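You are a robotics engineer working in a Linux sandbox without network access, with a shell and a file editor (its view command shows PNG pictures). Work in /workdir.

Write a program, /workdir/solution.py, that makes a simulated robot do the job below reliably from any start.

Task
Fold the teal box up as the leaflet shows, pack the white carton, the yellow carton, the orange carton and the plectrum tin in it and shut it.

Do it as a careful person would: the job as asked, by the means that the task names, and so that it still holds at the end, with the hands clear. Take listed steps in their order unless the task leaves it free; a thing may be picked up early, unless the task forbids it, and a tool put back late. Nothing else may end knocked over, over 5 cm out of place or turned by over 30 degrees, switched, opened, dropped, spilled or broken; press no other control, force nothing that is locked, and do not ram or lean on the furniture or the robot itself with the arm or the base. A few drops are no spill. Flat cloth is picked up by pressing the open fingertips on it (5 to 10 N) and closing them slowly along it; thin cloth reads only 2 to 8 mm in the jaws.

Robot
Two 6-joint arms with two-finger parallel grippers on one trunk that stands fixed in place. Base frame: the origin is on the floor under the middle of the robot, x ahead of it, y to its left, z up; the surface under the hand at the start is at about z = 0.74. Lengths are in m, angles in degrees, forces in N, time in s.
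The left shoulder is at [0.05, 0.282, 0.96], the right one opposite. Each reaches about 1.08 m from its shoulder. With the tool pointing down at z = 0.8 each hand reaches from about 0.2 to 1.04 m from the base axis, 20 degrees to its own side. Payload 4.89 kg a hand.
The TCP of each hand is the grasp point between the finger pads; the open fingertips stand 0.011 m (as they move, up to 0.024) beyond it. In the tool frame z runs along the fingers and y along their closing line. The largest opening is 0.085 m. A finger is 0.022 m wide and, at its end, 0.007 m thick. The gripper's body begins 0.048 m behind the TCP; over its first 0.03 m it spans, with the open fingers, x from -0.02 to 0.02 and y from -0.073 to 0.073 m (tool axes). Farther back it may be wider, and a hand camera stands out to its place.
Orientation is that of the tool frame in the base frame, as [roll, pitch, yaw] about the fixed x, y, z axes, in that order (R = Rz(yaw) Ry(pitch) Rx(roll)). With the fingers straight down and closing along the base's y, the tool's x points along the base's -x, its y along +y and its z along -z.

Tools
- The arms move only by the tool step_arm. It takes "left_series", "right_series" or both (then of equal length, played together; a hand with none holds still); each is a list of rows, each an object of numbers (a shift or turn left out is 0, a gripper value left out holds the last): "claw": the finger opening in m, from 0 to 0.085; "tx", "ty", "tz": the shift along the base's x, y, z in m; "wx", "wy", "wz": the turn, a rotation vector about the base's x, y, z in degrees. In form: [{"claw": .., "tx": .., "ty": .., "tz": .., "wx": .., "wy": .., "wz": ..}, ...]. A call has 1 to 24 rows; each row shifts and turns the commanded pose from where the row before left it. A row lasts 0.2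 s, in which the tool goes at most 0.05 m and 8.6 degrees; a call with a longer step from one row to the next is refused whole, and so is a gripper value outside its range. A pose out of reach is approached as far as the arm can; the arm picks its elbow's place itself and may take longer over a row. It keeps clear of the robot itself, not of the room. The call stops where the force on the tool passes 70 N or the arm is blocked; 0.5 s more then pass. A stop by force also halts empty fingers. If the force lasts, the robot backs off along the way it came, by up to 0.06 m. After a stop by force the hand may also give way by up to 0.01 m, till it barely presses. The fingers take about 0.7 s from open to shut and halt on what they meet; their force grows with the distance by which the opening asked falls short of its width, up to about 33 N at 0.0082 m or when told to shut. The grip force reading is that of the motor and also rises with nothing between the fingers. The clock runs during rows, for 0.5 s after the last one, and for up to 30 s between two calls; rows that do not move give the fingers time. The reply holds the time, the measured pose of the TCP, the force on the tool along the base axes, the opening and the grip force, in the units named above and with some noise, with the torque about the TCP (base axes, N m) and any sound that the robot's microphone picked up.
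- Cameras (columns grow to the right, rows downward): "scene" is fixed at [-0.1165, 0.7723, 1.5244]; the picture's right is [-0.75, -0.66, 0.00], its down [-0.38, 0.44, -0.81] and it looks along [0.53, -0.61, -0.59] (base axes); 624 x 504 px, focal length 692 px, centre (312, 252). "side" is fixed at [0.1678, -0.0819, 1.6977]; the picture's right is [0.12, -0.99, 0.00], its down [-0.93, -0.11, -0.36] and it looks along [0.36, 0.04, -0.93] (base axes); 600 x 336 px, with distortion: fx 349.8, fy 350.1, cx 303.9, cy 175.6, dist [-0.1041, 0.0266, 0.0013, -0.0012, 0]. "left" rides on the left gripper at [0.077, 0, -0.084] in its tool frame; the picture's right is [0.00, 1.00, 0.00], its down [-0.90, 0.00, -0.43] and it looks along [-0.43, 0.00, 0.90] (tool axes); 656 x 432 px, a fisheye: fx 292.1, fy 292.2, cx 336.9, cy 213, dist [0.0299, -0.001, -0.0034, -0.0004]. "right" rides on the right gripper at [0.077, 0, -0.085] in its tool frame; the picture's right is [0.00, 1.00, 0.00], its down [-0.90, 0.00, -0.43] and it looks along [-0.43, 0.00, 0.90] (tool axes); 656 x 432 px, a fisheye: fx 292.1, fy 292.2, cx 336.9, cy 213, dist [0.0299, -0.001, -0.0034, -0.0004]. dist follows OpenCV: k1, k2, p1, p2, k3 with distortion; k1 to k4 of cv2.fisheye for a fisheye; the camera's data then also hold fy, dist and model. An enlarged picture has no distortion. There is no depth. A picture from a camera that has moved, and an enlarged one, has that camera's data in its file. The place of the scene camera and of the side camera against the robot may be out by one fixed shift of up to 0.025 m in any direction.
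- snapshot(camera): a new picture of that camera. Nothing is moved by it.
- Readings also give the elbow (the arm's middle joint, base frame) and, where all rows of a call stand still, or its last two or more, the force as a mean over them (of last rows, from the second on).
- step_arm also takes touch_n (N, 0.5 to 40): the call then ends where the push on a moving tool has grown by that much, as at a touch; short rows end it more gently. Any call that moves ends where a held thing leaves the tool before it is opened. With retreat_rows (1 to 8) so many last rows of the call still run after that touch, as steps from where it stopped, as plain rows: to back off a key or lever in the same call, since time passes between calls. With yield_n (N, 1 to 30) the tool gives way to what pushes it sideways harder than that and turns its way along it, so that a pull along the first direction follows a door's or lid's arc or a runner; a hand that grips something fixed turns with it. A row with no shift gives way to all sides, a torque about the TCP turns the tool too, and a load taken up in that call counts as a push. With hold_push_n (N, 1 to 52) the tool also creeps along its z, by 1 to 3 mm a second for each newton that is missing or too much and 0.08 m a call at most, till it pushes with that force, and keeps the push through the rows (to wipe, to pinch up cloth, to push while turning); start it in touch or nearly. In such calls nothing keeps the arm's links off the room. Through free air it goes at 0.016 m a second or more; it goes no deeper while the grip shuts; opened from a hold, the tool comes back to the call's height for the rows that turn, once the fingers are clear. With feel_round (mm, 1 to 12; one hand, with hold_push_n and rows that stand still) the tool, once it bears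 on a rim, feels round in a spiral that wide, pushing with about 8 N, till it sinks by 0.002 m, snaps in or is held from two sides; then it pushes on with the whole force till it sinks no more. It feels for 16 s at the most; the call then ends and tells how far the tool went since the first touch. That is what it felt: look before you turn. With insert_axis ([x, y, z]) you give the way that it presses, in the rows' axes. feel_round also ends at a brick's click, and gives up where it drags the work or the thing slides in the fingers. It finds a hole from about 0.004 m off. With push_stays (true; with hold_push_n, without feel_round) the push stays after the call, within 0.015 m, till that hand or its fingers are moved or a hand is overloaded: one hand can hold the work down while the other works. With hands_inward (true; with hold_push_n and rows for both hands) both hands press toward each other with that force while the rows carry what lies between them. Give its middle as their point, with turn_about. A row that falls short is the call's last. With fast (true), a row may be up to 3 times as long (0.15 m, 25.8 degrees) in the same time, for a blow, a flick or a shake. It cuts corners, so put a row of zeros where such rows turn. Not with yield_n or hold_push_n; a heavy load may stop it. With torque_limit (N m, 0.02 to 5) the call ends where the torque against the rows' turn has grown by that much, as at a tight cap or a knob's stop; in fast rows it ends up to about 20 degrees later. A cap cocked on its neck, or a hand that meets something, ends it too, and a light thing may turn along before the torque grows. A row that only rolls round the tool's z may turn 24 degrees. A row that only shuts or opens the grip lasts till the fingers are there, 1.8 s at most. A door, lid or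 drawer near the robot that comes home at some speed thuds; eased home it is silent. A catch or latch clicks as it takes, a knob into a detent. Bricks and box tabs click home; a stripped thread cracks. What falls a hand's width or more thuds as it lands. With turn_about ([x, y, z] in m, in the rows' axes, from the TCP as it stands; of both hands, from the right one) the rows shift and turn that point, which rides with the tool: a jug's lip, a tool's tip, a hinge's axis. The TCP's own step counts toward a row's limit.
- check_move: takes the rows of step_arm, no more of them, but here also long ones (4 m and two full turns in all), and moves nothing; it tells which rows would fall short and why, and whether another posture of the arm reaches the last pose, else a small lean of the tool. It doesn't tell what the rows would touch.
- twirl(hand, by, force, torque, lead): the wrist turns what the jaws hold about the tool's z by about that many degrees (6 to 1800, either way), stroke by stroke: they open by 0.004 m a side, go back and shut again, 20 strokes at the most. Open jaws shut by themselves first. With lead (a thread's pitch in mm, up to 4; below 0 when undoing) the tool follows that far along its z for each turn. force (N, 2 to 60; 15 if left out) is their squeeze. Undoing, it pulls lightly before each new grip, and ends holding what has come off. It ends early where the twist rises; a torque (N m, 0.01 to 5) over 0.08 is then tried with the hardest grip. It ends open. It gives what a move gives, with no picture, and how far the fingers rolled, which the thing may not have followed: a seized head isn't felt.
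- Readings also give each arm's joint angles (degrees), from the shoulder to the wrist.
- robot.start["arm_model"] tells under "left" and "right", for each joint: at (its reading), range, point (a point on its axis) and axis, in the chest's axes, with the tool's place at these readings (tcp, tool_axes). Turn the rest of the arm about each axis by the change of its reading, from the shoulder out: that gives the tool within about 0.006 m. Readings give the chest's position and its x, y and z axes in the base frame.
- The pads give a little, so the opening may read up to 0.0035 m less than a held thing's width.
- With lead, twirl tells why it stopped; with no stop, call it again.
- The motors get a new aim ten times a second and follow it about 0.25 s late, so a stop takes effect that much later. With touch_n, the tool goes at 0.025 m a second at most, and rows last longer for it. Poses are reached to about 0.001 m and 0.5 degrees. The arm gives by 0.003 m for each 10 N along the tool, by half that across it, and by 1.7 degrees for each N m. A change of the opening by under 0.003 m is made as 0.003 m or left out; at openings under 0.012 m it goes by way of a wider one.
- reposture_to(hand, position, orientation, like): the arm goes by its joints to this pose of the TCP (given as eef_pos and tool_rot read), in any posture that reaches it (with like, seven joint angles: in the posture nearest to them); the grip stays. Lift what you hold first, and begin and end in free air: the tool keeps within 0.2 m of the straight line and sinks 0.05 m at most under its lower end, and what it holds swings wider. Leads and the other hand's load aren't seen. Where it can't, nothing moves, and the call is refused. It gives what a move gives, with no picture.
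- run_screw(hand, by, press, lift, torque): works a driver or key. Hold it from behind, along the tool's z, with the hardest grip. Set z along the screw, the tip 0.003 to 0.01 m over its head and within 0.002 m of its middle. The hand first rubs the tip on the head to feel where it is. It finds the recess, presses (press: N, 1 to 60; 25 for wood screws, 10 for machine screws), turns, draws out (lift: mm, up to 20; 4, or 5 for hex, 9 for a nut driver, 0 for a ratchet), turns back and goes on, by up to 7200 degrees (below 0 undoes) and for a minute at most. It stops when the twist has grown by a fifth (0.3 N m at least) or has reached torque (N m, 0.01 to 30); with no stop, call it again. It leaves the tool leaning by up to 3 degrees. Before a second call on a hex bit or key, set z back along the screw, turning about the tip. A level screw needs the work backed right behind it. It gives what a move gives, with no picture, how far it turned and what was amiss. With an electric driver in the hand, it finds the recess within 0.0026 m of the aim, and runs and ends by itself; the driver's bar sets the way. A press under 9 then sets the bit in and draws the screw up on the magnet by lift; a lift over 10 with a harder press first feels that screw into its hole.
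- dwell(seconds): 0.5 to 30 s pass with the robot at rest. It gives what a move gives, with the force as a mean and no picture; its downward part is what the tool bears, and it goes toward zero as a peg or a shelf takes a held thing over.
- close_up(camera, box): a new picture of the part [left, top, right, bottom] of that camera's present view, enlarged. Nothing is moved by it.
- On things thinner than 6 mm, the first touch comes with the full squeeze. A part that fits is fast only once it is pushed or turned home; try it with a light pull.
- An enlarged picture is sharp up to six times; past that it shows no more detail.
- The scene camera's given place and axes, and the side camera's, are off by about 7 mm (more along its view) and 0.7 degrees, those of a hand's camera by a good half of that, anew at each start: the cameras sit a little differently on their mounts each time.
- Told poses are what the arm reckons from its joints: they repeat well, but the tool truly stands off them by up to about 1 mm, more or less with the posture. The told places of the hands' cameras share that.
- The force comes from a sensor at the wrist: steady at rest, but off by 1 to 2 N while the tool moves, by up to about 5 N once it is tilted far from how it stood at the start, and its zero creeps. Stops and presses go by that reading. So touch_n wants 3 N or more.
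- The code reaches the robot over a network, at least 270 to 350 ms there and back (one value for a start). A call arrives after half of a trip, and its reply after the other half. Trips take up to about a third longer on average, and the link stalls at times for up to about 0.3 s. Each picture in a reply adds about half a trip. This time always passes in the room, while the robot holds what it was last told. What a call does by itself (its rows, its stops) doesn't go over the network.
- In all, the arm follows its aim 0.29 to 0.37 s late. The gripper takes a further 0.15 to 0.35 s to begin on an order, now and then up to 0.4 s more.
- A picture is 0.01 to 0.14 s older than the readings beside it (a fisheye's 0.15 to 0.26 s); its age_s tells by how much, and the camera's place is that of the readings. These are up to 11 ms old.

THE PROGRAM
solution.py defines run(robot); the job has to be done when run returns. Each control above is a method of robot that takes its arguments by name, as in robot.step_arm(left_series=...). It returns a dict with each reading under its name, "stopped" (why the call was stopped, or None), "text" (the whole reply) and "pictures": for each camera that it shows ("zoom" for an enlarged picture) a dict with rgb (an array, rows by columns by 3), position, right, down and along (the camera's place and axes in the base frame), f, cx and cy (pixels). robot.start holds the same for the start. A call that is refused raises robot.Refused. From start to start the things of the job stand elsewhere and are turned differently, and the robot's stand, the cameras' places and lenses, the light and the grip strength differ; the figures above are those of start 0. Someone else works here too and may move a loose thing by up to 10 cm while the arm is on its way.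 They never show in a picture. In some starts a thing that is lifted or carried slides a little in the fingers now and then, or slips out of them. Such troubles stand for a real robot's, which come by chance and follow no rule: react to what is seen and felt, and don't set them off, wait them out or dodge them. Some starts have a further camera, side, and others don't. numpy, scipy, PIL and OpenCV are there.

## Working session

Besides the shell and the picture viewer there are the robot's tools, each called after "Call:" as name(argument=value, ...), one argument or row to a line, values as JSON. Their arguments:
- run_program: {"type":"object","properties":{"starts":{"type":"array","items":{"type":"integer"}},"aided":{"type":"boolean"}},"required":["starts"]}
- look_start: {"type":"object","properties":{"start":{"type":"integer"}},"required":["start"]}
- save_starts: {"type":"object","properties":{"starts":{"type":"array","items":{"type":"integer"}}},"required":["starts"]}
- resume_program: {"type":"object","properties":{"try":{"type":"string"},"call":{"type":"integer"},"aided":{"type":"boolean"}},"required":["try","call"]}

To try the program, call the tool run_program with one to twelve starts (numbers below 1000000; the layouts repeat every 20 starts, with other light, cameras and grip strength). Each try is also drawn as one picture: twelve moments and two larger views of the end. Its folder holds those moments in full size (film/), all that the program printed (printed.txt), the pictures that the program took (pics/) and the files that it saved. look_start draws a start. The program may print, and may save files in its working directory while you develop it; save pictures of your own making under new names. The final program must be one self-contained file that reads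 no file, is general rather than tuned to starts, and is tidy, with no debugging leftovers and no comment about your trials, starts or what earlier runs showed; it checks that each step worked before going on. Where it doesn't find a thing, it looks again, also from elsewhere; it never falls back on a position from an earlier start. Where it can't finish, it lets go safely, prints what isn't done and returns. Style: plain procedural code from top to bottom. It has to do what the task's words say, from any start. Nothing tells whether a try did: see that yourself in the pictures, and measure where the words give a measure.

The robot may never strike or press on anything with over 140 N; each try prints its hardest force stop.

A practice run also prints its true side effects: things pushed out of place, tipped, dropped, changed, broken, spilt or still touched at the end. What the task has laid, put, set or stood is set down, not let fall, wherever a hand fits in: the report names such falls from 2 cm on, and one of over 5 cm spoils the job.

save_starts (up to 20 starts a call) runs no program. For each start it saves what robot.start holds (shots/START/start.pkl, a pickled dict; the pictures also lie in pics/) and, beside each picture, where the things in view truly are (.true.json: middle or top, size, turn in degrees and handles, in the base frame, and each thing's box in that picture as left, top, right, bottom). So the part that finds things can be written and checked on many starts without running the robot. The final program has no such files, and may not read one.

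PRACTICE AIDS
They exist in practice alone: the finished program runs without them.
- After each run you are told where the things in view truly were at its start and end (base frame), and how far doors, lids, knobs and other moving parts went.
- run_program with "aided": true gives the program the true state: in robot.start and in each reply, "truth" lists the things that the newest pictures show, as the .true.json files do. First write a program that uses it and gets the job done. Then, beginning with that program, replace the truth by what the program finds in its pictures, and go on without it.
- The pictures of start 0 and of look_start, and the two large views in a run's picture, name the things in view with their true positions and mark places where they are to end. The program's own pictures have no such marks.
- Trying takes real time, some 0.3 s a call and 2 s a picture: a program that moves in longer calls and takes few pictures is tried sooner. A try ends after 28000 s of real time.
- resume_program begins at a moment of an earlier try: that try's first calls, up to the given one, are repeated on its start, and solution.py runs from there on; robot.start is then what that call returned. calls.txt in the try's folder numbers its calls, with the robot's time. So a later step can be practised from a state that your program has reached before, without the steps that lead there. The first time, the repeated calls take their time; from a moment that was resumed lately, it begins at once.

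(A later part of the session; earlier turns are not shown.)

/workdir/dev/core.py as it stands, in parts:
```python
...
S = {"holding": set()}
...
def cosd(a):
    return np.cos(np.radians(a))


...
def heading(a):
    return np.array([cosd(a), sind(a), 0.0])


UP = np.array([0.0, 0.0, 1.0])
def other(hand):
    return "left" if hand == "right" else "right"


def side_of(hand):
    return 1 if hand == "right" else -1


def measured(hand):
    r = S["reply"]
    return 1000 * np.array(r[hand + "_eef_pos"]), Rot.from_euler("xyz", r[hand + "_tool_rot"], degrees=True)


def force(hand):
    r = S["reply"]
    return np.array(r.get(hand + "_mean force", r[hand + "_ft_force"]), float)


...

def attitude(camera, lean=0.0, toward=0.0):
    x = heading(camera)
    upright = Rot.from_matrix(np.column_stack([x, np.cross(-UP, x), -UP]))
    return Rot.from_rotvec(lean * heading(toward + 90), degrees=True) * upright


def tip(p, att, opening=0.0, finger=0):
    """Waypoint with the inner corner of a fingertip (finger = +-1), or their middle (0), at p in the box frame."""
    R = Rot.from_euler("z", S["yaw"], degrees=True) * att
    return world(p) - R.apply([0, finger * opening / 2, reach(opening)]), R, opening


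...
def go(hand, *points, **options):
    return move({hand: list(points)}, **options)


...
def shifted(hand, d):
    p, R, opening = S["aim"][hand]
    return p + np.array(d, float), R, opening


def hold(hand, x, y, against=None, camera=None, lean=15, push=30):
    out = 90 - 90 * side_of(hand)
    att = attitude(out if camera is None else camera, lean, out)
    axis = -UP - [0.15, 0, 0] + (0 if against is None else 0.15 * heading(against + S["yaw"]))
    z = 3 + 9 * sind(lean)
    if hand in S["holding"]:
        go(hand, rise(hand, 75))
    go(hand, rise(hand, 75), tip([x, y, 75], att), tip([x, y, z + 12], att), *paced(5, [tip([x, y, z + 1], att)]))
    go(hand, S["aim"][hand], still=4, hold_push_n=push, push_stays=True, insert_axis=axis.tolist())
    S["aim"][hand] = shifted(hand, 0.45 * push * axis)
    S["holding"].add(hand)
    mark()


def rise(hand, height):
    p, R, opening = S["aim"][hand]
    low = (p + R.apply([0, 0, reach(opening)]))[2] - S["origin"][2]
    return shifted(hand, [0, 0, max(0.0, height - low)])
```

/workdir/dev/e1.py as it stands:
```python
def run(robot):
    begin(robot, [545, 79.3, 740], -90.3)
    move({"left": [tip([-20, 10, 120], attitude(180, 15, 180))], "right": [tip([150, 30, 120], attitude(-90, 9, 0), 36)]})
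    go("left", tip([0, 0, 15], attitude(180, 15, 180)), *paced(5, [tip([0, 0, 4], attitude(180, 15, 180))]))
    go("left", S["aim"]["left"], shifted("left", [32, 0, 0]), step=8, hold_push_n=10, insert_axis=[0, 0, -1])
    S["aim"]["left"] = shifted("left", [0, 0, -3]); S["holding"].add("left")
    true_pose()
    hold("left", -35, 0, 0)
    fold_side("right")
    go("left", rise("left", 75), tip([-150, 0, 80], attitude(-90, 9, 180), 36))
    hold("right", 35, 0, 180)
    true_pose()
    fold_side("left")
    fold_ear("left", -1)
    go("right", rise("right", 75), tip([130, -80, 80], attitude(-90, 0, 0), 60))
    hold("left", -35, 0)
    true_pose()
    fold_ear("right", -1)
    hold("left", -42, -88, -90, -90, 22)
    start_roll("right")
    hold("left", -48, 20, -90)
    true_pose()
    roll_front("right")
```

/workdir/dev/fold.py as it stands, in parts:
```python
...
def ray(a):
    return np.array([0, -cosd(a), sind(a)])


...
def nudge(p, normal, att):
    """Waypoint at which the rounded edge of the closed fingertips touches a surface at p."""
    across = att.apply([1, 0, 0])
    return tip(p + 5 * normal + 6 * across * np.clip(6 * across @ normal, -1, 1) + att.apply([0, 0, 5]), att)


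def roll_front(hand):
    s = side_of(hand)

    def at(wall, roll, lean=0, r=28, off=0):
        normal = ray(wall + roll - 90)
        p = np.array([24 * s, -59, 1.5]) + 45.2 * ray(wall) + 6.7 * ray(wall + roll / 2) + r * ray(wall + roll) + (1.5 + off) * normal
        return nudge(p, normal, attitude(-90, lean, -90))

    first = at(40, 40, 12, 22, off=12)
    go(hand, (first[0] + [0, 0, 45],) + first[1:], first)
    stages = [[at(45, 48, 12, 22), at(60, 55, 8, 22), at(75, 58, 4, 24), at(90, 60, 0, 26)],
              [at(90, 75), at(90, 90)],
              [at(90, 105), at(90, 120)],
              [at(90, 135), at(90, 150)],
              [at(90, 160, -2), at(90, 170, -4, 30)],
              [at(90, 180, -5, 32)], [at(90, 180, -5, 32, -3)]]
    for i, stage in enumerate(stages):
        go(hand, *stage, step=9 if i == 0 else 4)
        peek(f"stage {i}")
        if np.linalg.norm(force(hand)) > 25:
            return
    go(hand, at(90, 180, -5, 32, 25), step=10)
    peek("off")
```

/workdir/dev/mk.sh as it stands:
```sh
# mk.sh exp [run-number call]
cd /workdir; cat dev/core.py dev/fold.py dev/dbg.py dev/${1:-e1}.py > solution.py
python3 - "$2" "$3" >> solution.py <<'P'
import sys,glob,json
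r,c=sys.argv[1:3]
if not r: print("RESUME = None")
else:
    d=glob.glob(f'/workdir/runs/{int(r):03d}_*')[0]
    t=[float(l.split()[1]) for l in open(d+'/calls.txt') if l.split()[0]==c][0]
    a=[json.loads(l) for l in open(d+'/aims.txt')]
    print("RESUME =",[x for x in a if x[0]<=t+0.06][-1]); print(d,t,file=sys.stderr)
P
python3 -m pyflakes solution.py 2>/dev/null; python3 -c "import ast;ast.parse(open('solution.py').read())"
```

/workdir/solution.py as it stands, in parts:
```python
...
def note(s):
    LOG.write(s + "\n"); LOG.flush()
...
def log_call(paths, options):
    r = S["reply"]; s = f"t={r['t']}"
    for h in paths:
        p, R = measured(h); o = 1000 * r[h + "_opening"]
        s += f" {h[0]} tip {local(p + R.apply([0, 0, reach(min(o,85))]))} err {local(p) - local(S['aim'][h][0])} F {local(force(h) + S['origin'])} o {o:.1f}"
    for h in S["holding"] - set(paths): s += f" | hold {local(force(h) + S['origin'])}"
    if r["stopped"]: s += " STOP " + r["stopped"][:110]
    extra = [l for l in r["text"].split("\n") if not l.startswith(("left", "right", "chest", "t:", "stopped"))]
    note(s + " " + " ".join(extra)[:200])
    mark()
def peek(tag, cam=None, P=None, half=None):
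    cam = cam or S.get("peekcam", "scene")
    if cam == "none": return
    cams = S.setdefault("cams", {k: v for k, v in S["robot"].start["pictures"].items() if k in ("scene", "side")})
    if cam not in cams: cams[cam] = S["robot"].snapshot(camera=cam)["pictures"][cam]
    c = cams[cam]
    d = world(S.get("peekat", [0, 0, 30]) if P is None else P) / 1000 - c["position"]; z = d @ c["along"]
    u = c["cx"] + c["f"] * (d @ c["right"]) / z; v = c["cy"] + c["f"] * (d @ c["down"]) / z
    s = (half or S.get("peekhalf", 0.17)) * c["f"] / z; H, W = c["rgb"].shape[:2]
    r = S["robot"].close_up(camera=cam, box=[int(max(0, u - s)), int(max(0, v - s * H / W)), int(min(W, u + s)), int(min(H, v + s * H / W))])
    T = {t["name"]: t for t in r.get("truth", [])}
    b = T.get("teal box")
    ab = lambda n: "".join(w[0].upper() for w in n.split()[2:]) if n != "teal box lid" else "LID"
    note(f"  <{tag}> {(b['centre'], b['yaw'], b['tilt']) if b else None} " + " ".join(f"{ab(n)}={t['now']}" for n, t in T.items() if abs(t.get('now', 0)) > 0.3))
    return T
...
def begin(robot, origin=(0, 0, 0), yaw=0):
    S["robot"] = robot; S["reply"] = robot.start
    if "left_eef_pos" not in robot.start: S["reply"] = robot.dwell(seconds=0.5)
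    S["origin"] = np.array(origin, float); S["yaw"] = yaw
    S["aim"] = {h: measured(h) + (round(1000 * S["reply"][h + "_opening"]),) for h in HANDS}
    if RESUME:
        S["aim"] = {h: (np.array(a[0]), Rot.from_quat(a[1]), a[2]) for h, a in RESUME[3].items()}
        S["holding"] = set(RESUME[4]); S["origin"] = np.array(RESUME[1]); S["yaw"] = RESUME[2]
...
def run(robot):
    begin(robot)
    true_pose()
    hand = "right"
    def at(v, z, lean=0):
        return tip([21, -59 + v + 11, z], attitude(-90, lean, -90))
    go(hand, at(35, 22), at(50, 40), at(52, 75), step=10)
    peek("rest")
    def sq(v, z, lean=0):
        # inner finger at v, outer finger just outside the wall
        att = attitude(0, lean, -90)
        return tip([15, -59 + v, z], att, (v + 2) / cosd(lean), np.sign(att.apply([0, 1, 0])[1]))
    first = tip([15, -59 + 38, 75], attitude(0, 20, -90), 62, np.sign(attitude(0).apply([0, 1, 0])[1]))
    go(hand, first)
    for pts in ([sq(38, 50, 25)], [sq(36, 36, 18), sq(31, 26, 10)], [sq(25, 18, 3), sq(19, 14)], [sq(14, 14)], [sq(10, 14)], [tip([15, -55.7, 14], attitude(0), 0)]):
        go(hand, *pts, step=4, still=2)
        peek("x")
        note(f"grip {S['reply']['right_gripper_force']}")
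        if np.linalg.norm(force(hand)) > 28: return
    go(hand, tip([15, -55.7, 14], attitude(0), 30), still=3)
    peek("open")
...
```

View /tmp/m.png

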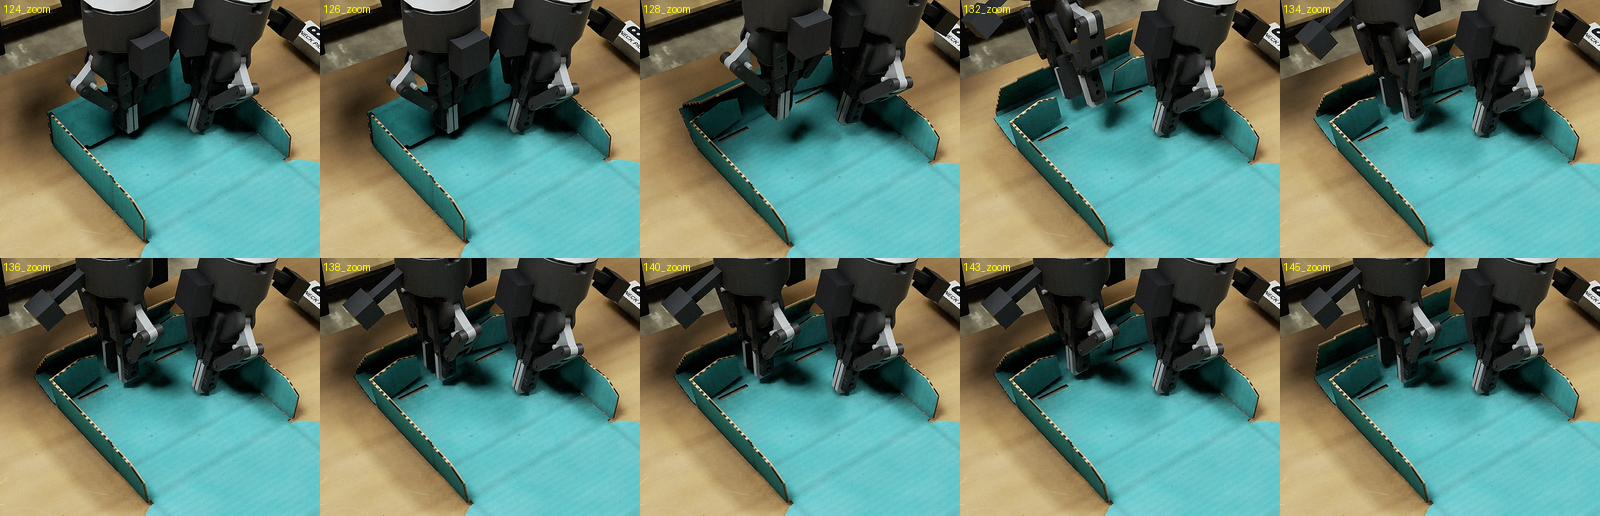

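```bash
cd /workdir; cat > dev/dry.py <<'E'
"""Dry run of solution.py with a kinematic stand-in: reports hand-hand clearance per call."""
import sys, runpy, os, numpy as np
from scipy.spatial.transform import Rotation as Rot
from scipy.spatial import cKDTree
def boxpts(x, y, z, d=5):
    g = [np.linspace(a, b, max(2, int((b - a) / d) + 1)) for a, b in (x, y, z)]
    P = np.stack(np.meshgrid(*g, indexing='ij'), -1)
    m = np.ones(P.shape[:3], bool); m[1:-1, 1:-1, 1:-1] = False
    return P[m]
def model(o):
    r = np.sqrt(57.15**2 - (o / 2 - 5.2)**2) - 32.9; dz = r - 24; parts = {}
    for s in (-1, 1):
        P = [boxpts((-11, 11), (o/2, o/2 + 6.5), (-13 + dz, 24 + dz)), boxpts((-7, 7), (o/2, o/2 + 13), (-20 + dz, 18 + dz))]
        parts[f'finger{s}'] = np.vstack(P) * [1, s, 1]
        k = 30 + o / 2; L = 61 + 12 * o / 85
        P = [boxpts((-14 - 4 * t, 14 + 4 * t), (0 if t > .3 else o / 2, k + (L - k) * t), (z - 2, z + 2)) for t in np.linspace(0, 1, 9) for z in [(-18 + dz) * (1 - t) + (-58 + dz / 2) * t]]
        P.append(boxpts((-18, 18), (0, L), (-70, -58)))
        parts[f'link{s}'] = np.vstack(P) * [1, s, 1]
    a = np.radians(np.arange(0, 360, 8))
    parts['body'] = np.vstack([np.c_[R * np.cos(a), R * np.sin(a), a * 0 + z] for z in np.arange(-300, -75, 6) for R in [38 if z > -165 else 46]])
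    parts['camera'] = np.vstack([boxpts((58, 98), (-20, 20), (-114, -76)), boxpts((35, 70), (-10, 10), (-135, -105))])
    parts['smallbox'] = boxpts((-56, -30), (-22, 22), (-120, -78))
    return np.vstack(list(parts.values())), sum([[k] * len(v) for k, v in parts.items()], [])
cache = {}
class Refused(Exception): pass
class Fake:
    Refused = Refused
    def __init__(s):
        s.p = {'left': np.array([500., 250, 1066]), 'right': np.array([520., -200, 1070])}
        s.R = {h: Rot.from_euler('xyz', [180, 0, 180], degrees=True) for h in s.p}; s.o = {h: 85. for h in s.p}; s.t = 0; s.n = 0
        s.start = s.reply(); s.start['pictures'] = {}
    def reply(s, stopped=None):
        r = {'t': round(s.t, 1), 'stopped': stopped, 'text': ''}
        for h in s.p:
            r.update({h + '_eef_pos': s.p[h] / 1000, h + '_tool_rot': s.R[h].as_euler('xyz', degrees=True), h + '_opening': max(s.o[h], 0) / 1000, h + '_ft_force': [0, 0, 0], h + '_gripper_force': 0})
        return r
    def pts(s, h):
        k = int(round(s.o[h] / 5) * 5)
        if k not in cache: cache[k] = model(k)
        return s.R[h].apply(cache[k][0]) + s.p[h], cache[k][1]
    def dwell(s, seconds): s.t += seconds; return s.reply()
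    def step_arm(s, left_series=None, right_series=None, **k):
        rows = {h: r for h, r in (('left', left_series), ('right', right_series)) if r}; best = (999,); stop = None
        n = len(next(iter(rows.values()))); assert 1 <= n <= 24
        for i in range(n):
            for h, r in rows.items():
                r = r[i]; d = np.array([r.get(a, 0) for a in ('tx', 'ty', 'tz')]); w = np.array([r.get(a, 0) for a in ('wx', 'wy', 'wz')])
                assert np.linalg.norm(d) <= 0.05001 * (3 if k.get('fast') else 1), r
                s.p[h] = s.p[h] + 1000 * d; s.R[h] = Rot.from_rotvec(w, degrees=True) * s.R[h]; s.o[h] = 1000 * r.get('claw', s.o[h] / 1000)
                if k.get('touch_n') and s.pts(h)[0][:, 2].min() < 740: stop = 'touch'
            s.t += 0.2
            (A, na), (B, nb) = s.pts('left'), s.pts('right')
            d, j = cKDTree(A).query(B, distance_upper_bound=40); m = d.argmin()
            if d[m] < best[0]: best = (round(d[m]), f'row {i + 1}/{n}', 'L ' + na[j[m]], 'R ' + nb[m])
            if stop: break
        if k.get('push_stays'):
            for h in rows: s.p[h] = s.p[h] + 0.45 * k['hold_push_n'] * np.array(k['insert_axis'])
        s.t += 1; s.n += 1
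        if best[0] < LIM:
            f = sys._getframe(); st = []
            while f: 
                if f.f_code.co_filename.endswith('solution.py') and f.f_code.co_name not in ('move', 'go'): st.append(f'{f.f_code.co_name}:{f.f_lineno}')
                f = f.f_back
            print(s.n, best, ' < '.join(st))
        return s.reply(stop)
LIM = float(sys.argv[1]) if len(sys.argv) > 1 else 15
os.chdir('/tmp')
g = runpy.run_path('/workdir/solution.py'); G = g['run'].__globals__
G['peek'] = lambda *a, **k: {}; G['true_pose'] = lambda *a, **k: {}; G['pushed'] = lambda *a: 14
for k in ('relocate',):
    if k in G: G[k] = lambda *a, **k: None
f = Fake()
if G.get('RESUME'):
    for h, a in G['RESUME'][3].items(): f.p[h] = np.array(a[0]); f.R[h] = Rot.from_quat(a[1]); f.o[h] = a[2]
    f.start = f.reply()
g['run'](f); print('calls', f.n, 'time', round(f.t))
E
python3 - <<'E'
s=open('/workdir/dev/core.py').read()
s=s.replace('''def attitude(camera, lean=0.0, toward=0.0):
    x = heading(camera)
    upright = Rot.from_matrix(np.column_stack([x, np.cross(-UP, x), -UP]))
    return Rot.from_rotvec(lean * heading(toward + 90), degrees=True) * upright
''','''def attitude(camera, lean=0.0, toward=0.0, sideways=0.0):
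    x = heading(camera)
    upright = Rot.from_matrix(np.column_stack([x, np.cross(-UP, x), -UP]))
    return Rot.from_rotvec(lean * heading(toward + 90), degrees=True) * Rot.from_rotvec([0, sideways, 0], degrees=True) * upright
''')
open('/workdir/dev/core.py','w').write(s)
s=open('/workdir/dev/fold.py').read()
s=s[:s.index('def roll_front')]+'''def on_roll(x, wall, roll, r, off=0):
    normal = ray(wall + roll - 90)
    return np.array([x, -59, 1.5]) + 45.2 * ray(wall) + 6.7 * ray(wall + roll / 2) + r * ray(wall + roll) + (1.5 + off) * normal, normal


def roll_front(hand):
    s = side_of(hand)

    def at(wall, roll, lean=0, r=28, off=0):
        return nudge(*on_roll(32 * s, wall, roll, r, off), attitude(-90, lean, -90, 12 * s))

    first = at(40, 40, 12, 22, off=12)
    go(hand, (first[0] + [0, 0, 45],) + first[1:], first)
    go(hand, at(45, 48, 12, 22), at(60, 55, 8, 22), at(75, 58, 4, 24), at(90, 60, 0, 26), step=9)
    peek("up")
    go(hand, at(90, 75), at(90, 90), at(90, 105), at(90, 118), step=5)
    peek("pinned")
    clamp = other(hand)

    def jaws(roll, lean, r=36, off=0, gap=1):
        att = attitude(90 + 90 * s, lean, -90, -15 * s)
        p = on_roll(-32 * s, 90, roll, r, off)[0]
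        return tip(p, att, (p[1] + 60.5 + gap) / cosd(lean), np.sign(att.apply([0, 1, 0])[1]))

    go(clamp, rise(clamp, 75))
    first = jaws(112, 18, gap=12)
    go(clamp, (first[0] + [0, 0, 50],) + first[1:], (first[0] + [0, 0, 6],) + first[1:])
    go(clamp, jaws(115, 18, gap=3), jaws(125, 14), step=4, still=2)
    peek("straddled")
    go(hand, shifted(hand, [10, 0, 25]), shifted(hand, [10, -60 * s, 60]))
    for pts in ([jaws(138, 8), jaws(150, 3)], [jaws(160, 0)], [jaws(170, 0)], [jaws(180, 0)]):
        go(clamp, *pts, step=3, still=2)
        peek("x")
        note(f"grip {S['reply'][clamp + '_gripper_force']}")
    p, R, o = S["aim"][clamp]
    go(clamp, (p, R, 0), still=4)
    peek("shut")
    go(clamp, (p, R, 30), still=4)
    peek("open")
'''
open('/workdir/dev/fold.py','w').write(s)
E
cat > dev/e2.py <<'E'
def run(robot):
    begin(robot)
    roll_front("right")
E
sed -i 's/    roll_front("right")/    raise_front("right")\n    roll_front("right")/' dev/e1.py
sh dev/mk.sh e1; python3 dev/dry.py 22;  sh dev/mk.sh e2 24 69; python3 dev/dry.py 25
```

```text
11 (3, 'row 24/24', 'L smallbox', 'R link1') bend:173 < fold_side:182 < run:336
12 (3, 'row 15/15', 'L smallbox', 'R link1') bend:173 < fold_side:182 < run:336
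13 (11, 'row 1/7', 'L smallbox', 'R link1') bend:175 < fold_side:182 < run:336
21 (3, 'row 24/24', 'L link-1', 'R smallbox') bend:173 < fold_side:182 < run:340
22 (3, 'row 15/15', 'L link-1', 'R smallbox') bend:173 < fold_side:182 < run:340
23 (11, 'row 1/7', 'L link-1', 'R smallbox') bend:175 < fold_side:182 < run:340
36 (13, 'row 15/15', 'L link-1', 'R link-1') prise:148 < start_roll:204 < run:347
37 (13, 'row 2/4', 'L link-1', 'R link-1') prise:149 < start_roll:204 < run:347
38 (12, 'row 1/5', 'L link-1', 'R link-1') prise:152 < start_roll:204 < run:347
39 (13, 'row 2/9', 'L link-1', 'R link-1') prise:161 < start_roll:204 < run:347
40 (13, 'row 9/21', 'L link-1', 'R link-1') bend:173 < start_roll:205 < run:347
41 (15, 'row 1/6', 'L link-1', 'R link1') bend:175 < start_roll:205 < run:347
42 (11, 'row 3/3', 'L link-1', 'R body') hold:120 < run:348
43 (11, 'row 3/18', 'L link-1', 'R link-1') hold:121 < run:348
47 (19, 'row 18/18', 'L body', 'R smallbox') raise_front:220 < run:350
51 (14, 'row 10/10', 'L smallbox', 'R link1') roll_front:246 < run:351
52 (9, 'row 1/3', 'L smallbox', 'R link1') roll_front:255 < run:351
53 (17, 'row 3/5', 'L link1', 'R link1') roll_front:257 < run:351
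54 (10, 'row 3/5', 'L smallbox', 'R link1') roll_front:258 < run:351
calls 61 time 168
3 (11, 'row 10/10', 'L smallbox', 'R link1') roll_front:246 < run:330
4 (6, 'row 1/3', 'L smallbox', 'R link1') roll_front:255 < run:330
5 (17, 'row 3/5', 'L link1', 'R link1') roll_front:257 < run:330
6 (10, 'row 3/5', 'L smallbox', 'R link1') roll_front:258 < run:330
7 (22, 'row 1/3', 'L smallbox', 'R link1') roll_front:260 < run:330
calls 13 time 29/workdir/runs/024_start14 160.0
```

```bash
cd /workdir; ls; ls dev runs; cat dev/core.py; cat dev/fold.py
```

```text
dev
pics
runs
shots
solution.py
start0
dev:
core.py
dbg.py
dry.py
e1.py
e2.py
fold.py
last.sh
lay.py
lib0.py
mk.sh
mont.py
util.py

runs:
002_start0
003_start0
004_start14
005_start14
006_start14
007_start14
008_start14
009_start14
010_start14
011_start14
012_start14
013_start14
014_start14
015_start14
016_start14
017_start14
018_start14
019_start14
020_start14
021_start14
022_start14
023_start14
024_start14
025_start14
026_start14
027_start14
import numpy as np
import cv2
from scipy.spatial.transform import Rotation as Rot

HANDS = ("left", "right")
S = {"holding": set()}


class Trouble(Exception):
    pass


def cosd(a):
    return np.cos(np.radians(a))


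def sind(a):
    return np.sin(np.radians(a))


def heading(a):
    return np.array([cosd(a), sind(a), 0.0])


UP = np.array([0.0, 0.0, 1.0])


def other(hand):
    return "left" if hand == "right" else "right"


def side_of(hand):
    return 1 if hand == "right" else -1


def measured(hand):
    r = S["reply"]
    return 1000 * np.array(r[hand + "_eef_pos"]), Rot.from_euler("xyz", r[hand + "_tool_rot"], degrees=True)


def force(hand):
    r = S["reply"]
    return np.array(r.get(hand + "_mean force", r[hand + "_ft_force"]), float)


def reach(opening):
    return np.sqrt(57.15 ** 2 - (opening / 2 - 5.2) ** 2) - 32.9


def world(p):
    return S["origin"] + Rot.from_euler("z", S["yaw"], degrees=True).apply(p)


def attitude(camera, lean=0.0, toward=0.0, sideways=0.0):
    x = heading(camera)
    upright = Rot.from_matrix(np.column_stack([x, np.cross(-UP, x), -UP]))
    return Rot.from_rotvec(lean * heading(toward + 90), degrees=True) * Rot.from_rotvec([0, sideways, 0], degrees=True) * upright


def tip(p, att, opening=0.0, finger=0):
    """Waypoint with the inner corner of a fingertip (finger = +-1), or their middle (0), at p in the box frame."""
    R = Rot.from_euler("z", S["yaw"], degrees=True) * att
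    return world(p) - R.apply([0, finger * opening / 2, reach(opening)]), R, opening


def move(paths, step=40.0, turn=8.0, still=0, **options):
    at = {h: S["aim"][h] for h in paths}
    rows = {h: [] for h in paths}
    for i in range(len(next(iter(paths.values())))):
        n = 1
        for h in paths:
            p, R = paths[h][i][:2]
            pace = paths[h][i][3] if len(paths[h][i]) > 3 else step
            n = max(n, np.linalg.norm(p - at[h][0]) / pace, np.degrees((R * at[h][1].inv()).magnitude()) / turn)
        n = int(np.ceil(n - 1e-6))
        for h in paths:
            p, R, opening = paths[h][i][:3]
            row = np.r_[(p - at[h][0]) / 1000, (R * at[h][1].inv()).as_rotvec(degrees=True)] / n
            new = [dict(zip(("tx", "ty", "tz", "wx", "wy", "wz"), row.tolist())) for _ in range(n)]
            if opening != at[h][2]:
                new[0]["claw"] = float(opening) / 1000
            rows[h] += new
            at[h] = (p, R, opening)
    for h in paths:
        rows[h] += [{} for _ in range(still)]
    for i in range(0, len(next(iter(rows.values()))), 24):
        S["reply"] = S["robot"].step_arm(**{h + "_series": rows[h][i:i + 24] for h in rows}, **options)
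        if S["reply"]["stopped"]:
            for h in paths:
                S["aim"][h] = measured(h) + (at[h][2],)
            log_call(paths, options)
            return S["reply"]["stopped"]
    S["aim"].update(at)
    for h in S["holding"] & set(paths):
        S["holding"].remove(h)
        S["aim"][h] = (measured(h)[0] + 0.4 * UP,) + at[h][1:]
    log_call(paths, options)
    return None


def go(hand, *points, **options):
    return move({hand: list(points)}, **options)


def paced(step, points):
    return [p + (step,) for p in points]


def shifted(hand, d):
    p, R, opening = S["aim"][hand]
    return p + np.array(d, float), R, opening


def hold(hand, x, y, against=None, camera=None, lean=15, push=30):
    out = 90 - 90 * side_of(hand)
    att = attitude(out if camera is None else camera, lean, out)
    axis = -UP - [0.15, 0, 0] + (0 if against is None else 0.15 * heading(against + S["yaw"]))
    z = 3 + 9 * sind(lean)
    if hand in S["holding"]:
        go(hand, rise(hand, 75))
    go(hand, rise(hand, 75), tip([x, y, 75], att), tip([x, y, z + 12], att), *paced(5, [tip([x, y, z + 1], att)]))
    go(hand, S["aim"][hand], still=4, hold_push_n=push, push_stays=True, insert_axis=axis.tolist())
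    S["aim"][hand] = shifted(hand, 0.45 * push * axis)
    S["holding"].add(hand)
    mark()


def rise(hand, height):
    p, R, opening = S["aim"][hand]
    low = (p + R.apply([0, 0, reach(opening)]))[2] - S["origin"][2]
    return shifted(hand, [0, 0, max(0.0, height - low)])


def panel_frame(hand, hinge, out, camera, lean, opening):
    att = attitude(camera, lean, out)
    finger = 1 if att.apply([0, 1, 0]) @ heading(out) > 0 else -1
    return lambda u, z: tip(np.array([*hinge, 0.0]) + u * heading(out) + z * UP, att, opening, finger)


def pushed(hand, out):
    return force(hand) @ heading(out + S["yaw"])


def prise(hand, hinge, out, camera, length, angle, bite=7):
    """Catches the free edge of a flat panel with one pad and swings it up; it stays ajar."""
    at = panel_frame(hand, hinge, out, camera, 10, 36)
    for attempt in range(3):
        go(hand, rise(hand, 75), at(length + 7, 75), at(length + 7, 5))
        go(hand, at(length + 7, -3), step=2, touch_n=4)
        z0 = S["aim"][hand][0][2] - at(length + 7, 0)[0][2] - 0.7
        r = length - bite
        go(hand, at(length + 2, z0), at(r, z0), step=4)
        for _ in range(3):
            missing = 14 + attempt - pushed(hand, out)
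            if missing < 2:
                break
            r -= missing / 2.5
            go(hand, at(r, z0))
        note(f"z0 {z0:.1f} r {r:.1f}")
        arc = [at(r * cosd(a), z0 + (r + 1.5) * sind(a)) for a in np.linspace(0, angle, 10)[1:]]
        go(hand, *arc, step=8)
        peek("prised")
        if pushed(hand, out) > 2.5:
            return at, at(length + 7, (r + 1.5) * sind(angle))
    raise Trouble("prise")


def bend(hand, at, away, length, angle, seconds):
    """Gets under a panel that stands ajar and bends it over to that angle."""
    path = [away, at(length + 7, 4), at(length - 1, 4), at(0.82 * length, 0.3 * length), at(0.6 * length, 0.5 * length), at(0.3 * length, 0.58 * length)]
    r = 0.72 * length
    path += [at(r * cosd(a) + 1.5 * sind(a), 1.5 + r * sind(a) - 1.5 * cosd(a)) for a in np.linspace(90, angle, 5)]
    go(hand, *path, step=10, still=5 * seconds)
    peek("bent")
    go(hand, at(-0.3 * length, 0.8 * length), at(0.3 * length, 0.9 * length), at(0.8 * length, length + 10), at(0.8 * length, 75), step=20)
    peek("let go")


def fold_side(hand):
    s = side_of(hand)
    at, away = prise(hand, (s * 91.5, 0), 90 - 90 * s, -90, 45, 45)
    bend(hand, at, away, 45, 149, 4)


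def fold_ear(hand, end, deep=22):
    """Sweeps an ear round (end -1: front, +1: back)."""
    s = side_of(hand)
    out = 90 - 90 * s
    lean = 0
    att = attitude(-90, lean, out)
    def at(u, v, h=11):
        p = np.array([s * (91.5 + u * cosd(lean) + h * sind(lean)), end * (56 + v), 1.5 + h * cosd(lean) - u * sind(lean)])
        return tip(p, att, 60, s)
    go(hand, rise(hand, 75), at(30, 36, 75), at(30, 36))
    path = [at(12, 36), at(0, 36), at(-12, 33), at(-22, 22), at(-26, 8), at(-27, -8), at(-26, -24), at(-deep, -36)]
    go(hand, *path, step=9, still=3)
    peek("ear round")
    go(hand, at(-30, -20), at(-32, 0), at(-28, 24), at(-28, 24, 75), step=20)
    peek("ear let go")


def start_roll(hand):
    s = side_of(hand)
    at, away = prise(hand, (15 * s, -107.5), -90, 90 - 90 * s, 47.5, 55)
    bend(hand, at, away, 47.5, 100, 0)


def ray(a):
    return np.array([0, -cosd(a), sind(a)])


def raise_front(hand):
    s = side_of(hand)

    def pinch(wall, slope, opening, r=22):
        return tip(np.array([15 * s, -59, 1.5]) + 45.2 * ray(wall) + r * ray(slope), attitude(90 - 90 * s, 90 - slope, -90), opening)

    go(hand, rise(hand, 75), pinch(0, 70, 70, 75), pinch(0, 70, 70))
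    go(hand, pinch(0, 70, 0), still=2)
    go(hand, *[pinch(a, 70 + 0.42 * a, 0) for a in np.linspace(0, 78, 7)[1:]], step=6)
    go(hand, pinch(62, 96, 0), pinch(45, 85, 0), pinch(45, 85, 70), pinch(45, 85, 70, 70), step=15)
    peek("back")


def nudge(p, normal, att):
    """Waypoint at which the rounded edge of the closed fingertips touches a surface at p."""
    across = att.apply([1, 0, 0])
    return tip(p + 5 * normal + 6 * across * np.clip(6 * across @ normal, -1, 1) + att.apply([0, 0, 5]), att)


def on_roll(x, wall, roll, r, off=0):
    normal = ray(wall + roll - 90)
    return np.array([x, -59, 1.5]) + 45.2 * ray(wall) + 6.7 * ray(wall + roll / 2) + r * ray(wall + roll) + (1.5 + off) * normal, normal


def roll_front(hand):
    s = side_of(hand)

    def at(wall, roll, lean=0, r=28, off=0):
        return nudge(*on_roll(32 * s, wall, roll, r, off), attitude(-90, lean, -90, 12 * s))

    first = at(40, 40, 12, 22, off=12)
    go(hand, (first[0] + [0, 0, 45],) + first[1:], first)
    go(hand, at(45, 48, 12, 22), at(60, 55, 8, 22), at(75, 58, 4, 24), at(90, 60, 0, 26), step=9)
    peek("up")
    go(hand, at(90, 75), at(90, 90), at(90, 105), at(90, 118), step=5)
    peek("pinned")
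    clamp = other(hand)

    def jaws(roll, lean, r=36, off=0, gap=1):
        att = attitude(90 + 90 * s, lean, -90, -15 * s)
        p = on_roll(-32 * s, 90, roll, r, off)[0]
        return tip(p, att, (p[1] + 60.5 + gap) / cosd(lean), np.sign(att.apply([0, 1, 0])[1]))

    go(clamp, rise(clamp, 75))
    first = jaws(112, 18, gap=12)
    go(clamp, (first[0] + [0, 0, 50],) + first[1:], (first[0] + [0, 0, 6],) + first[1:])
    go(clamp, jaws(115, 18, gap=3), jaws(125, 14), step=4, still=2)
    peek("straddled")
    go(hand, shifted(hand, [10, 0, 25]), shifted(hand, [10, -60 * s, 60]))
    for pts in ([jaws(138, 8), jaws(150, 3)], [jaws(160, 0)], [jaws(170, 0)], [jaws(180, 0)]):
        go(clamp, *pts, step=3, still=2)
        peek("x")
        note(f"grip {S['reply'][clamp + '_gripper_force']}")
    p, R, o = S["aim"][clamp]
    go(clamp, (p, R, 0), still=4)
    peek("shut")
    go(clamp, (p, R, 30), still=4)
    peek("open")
```

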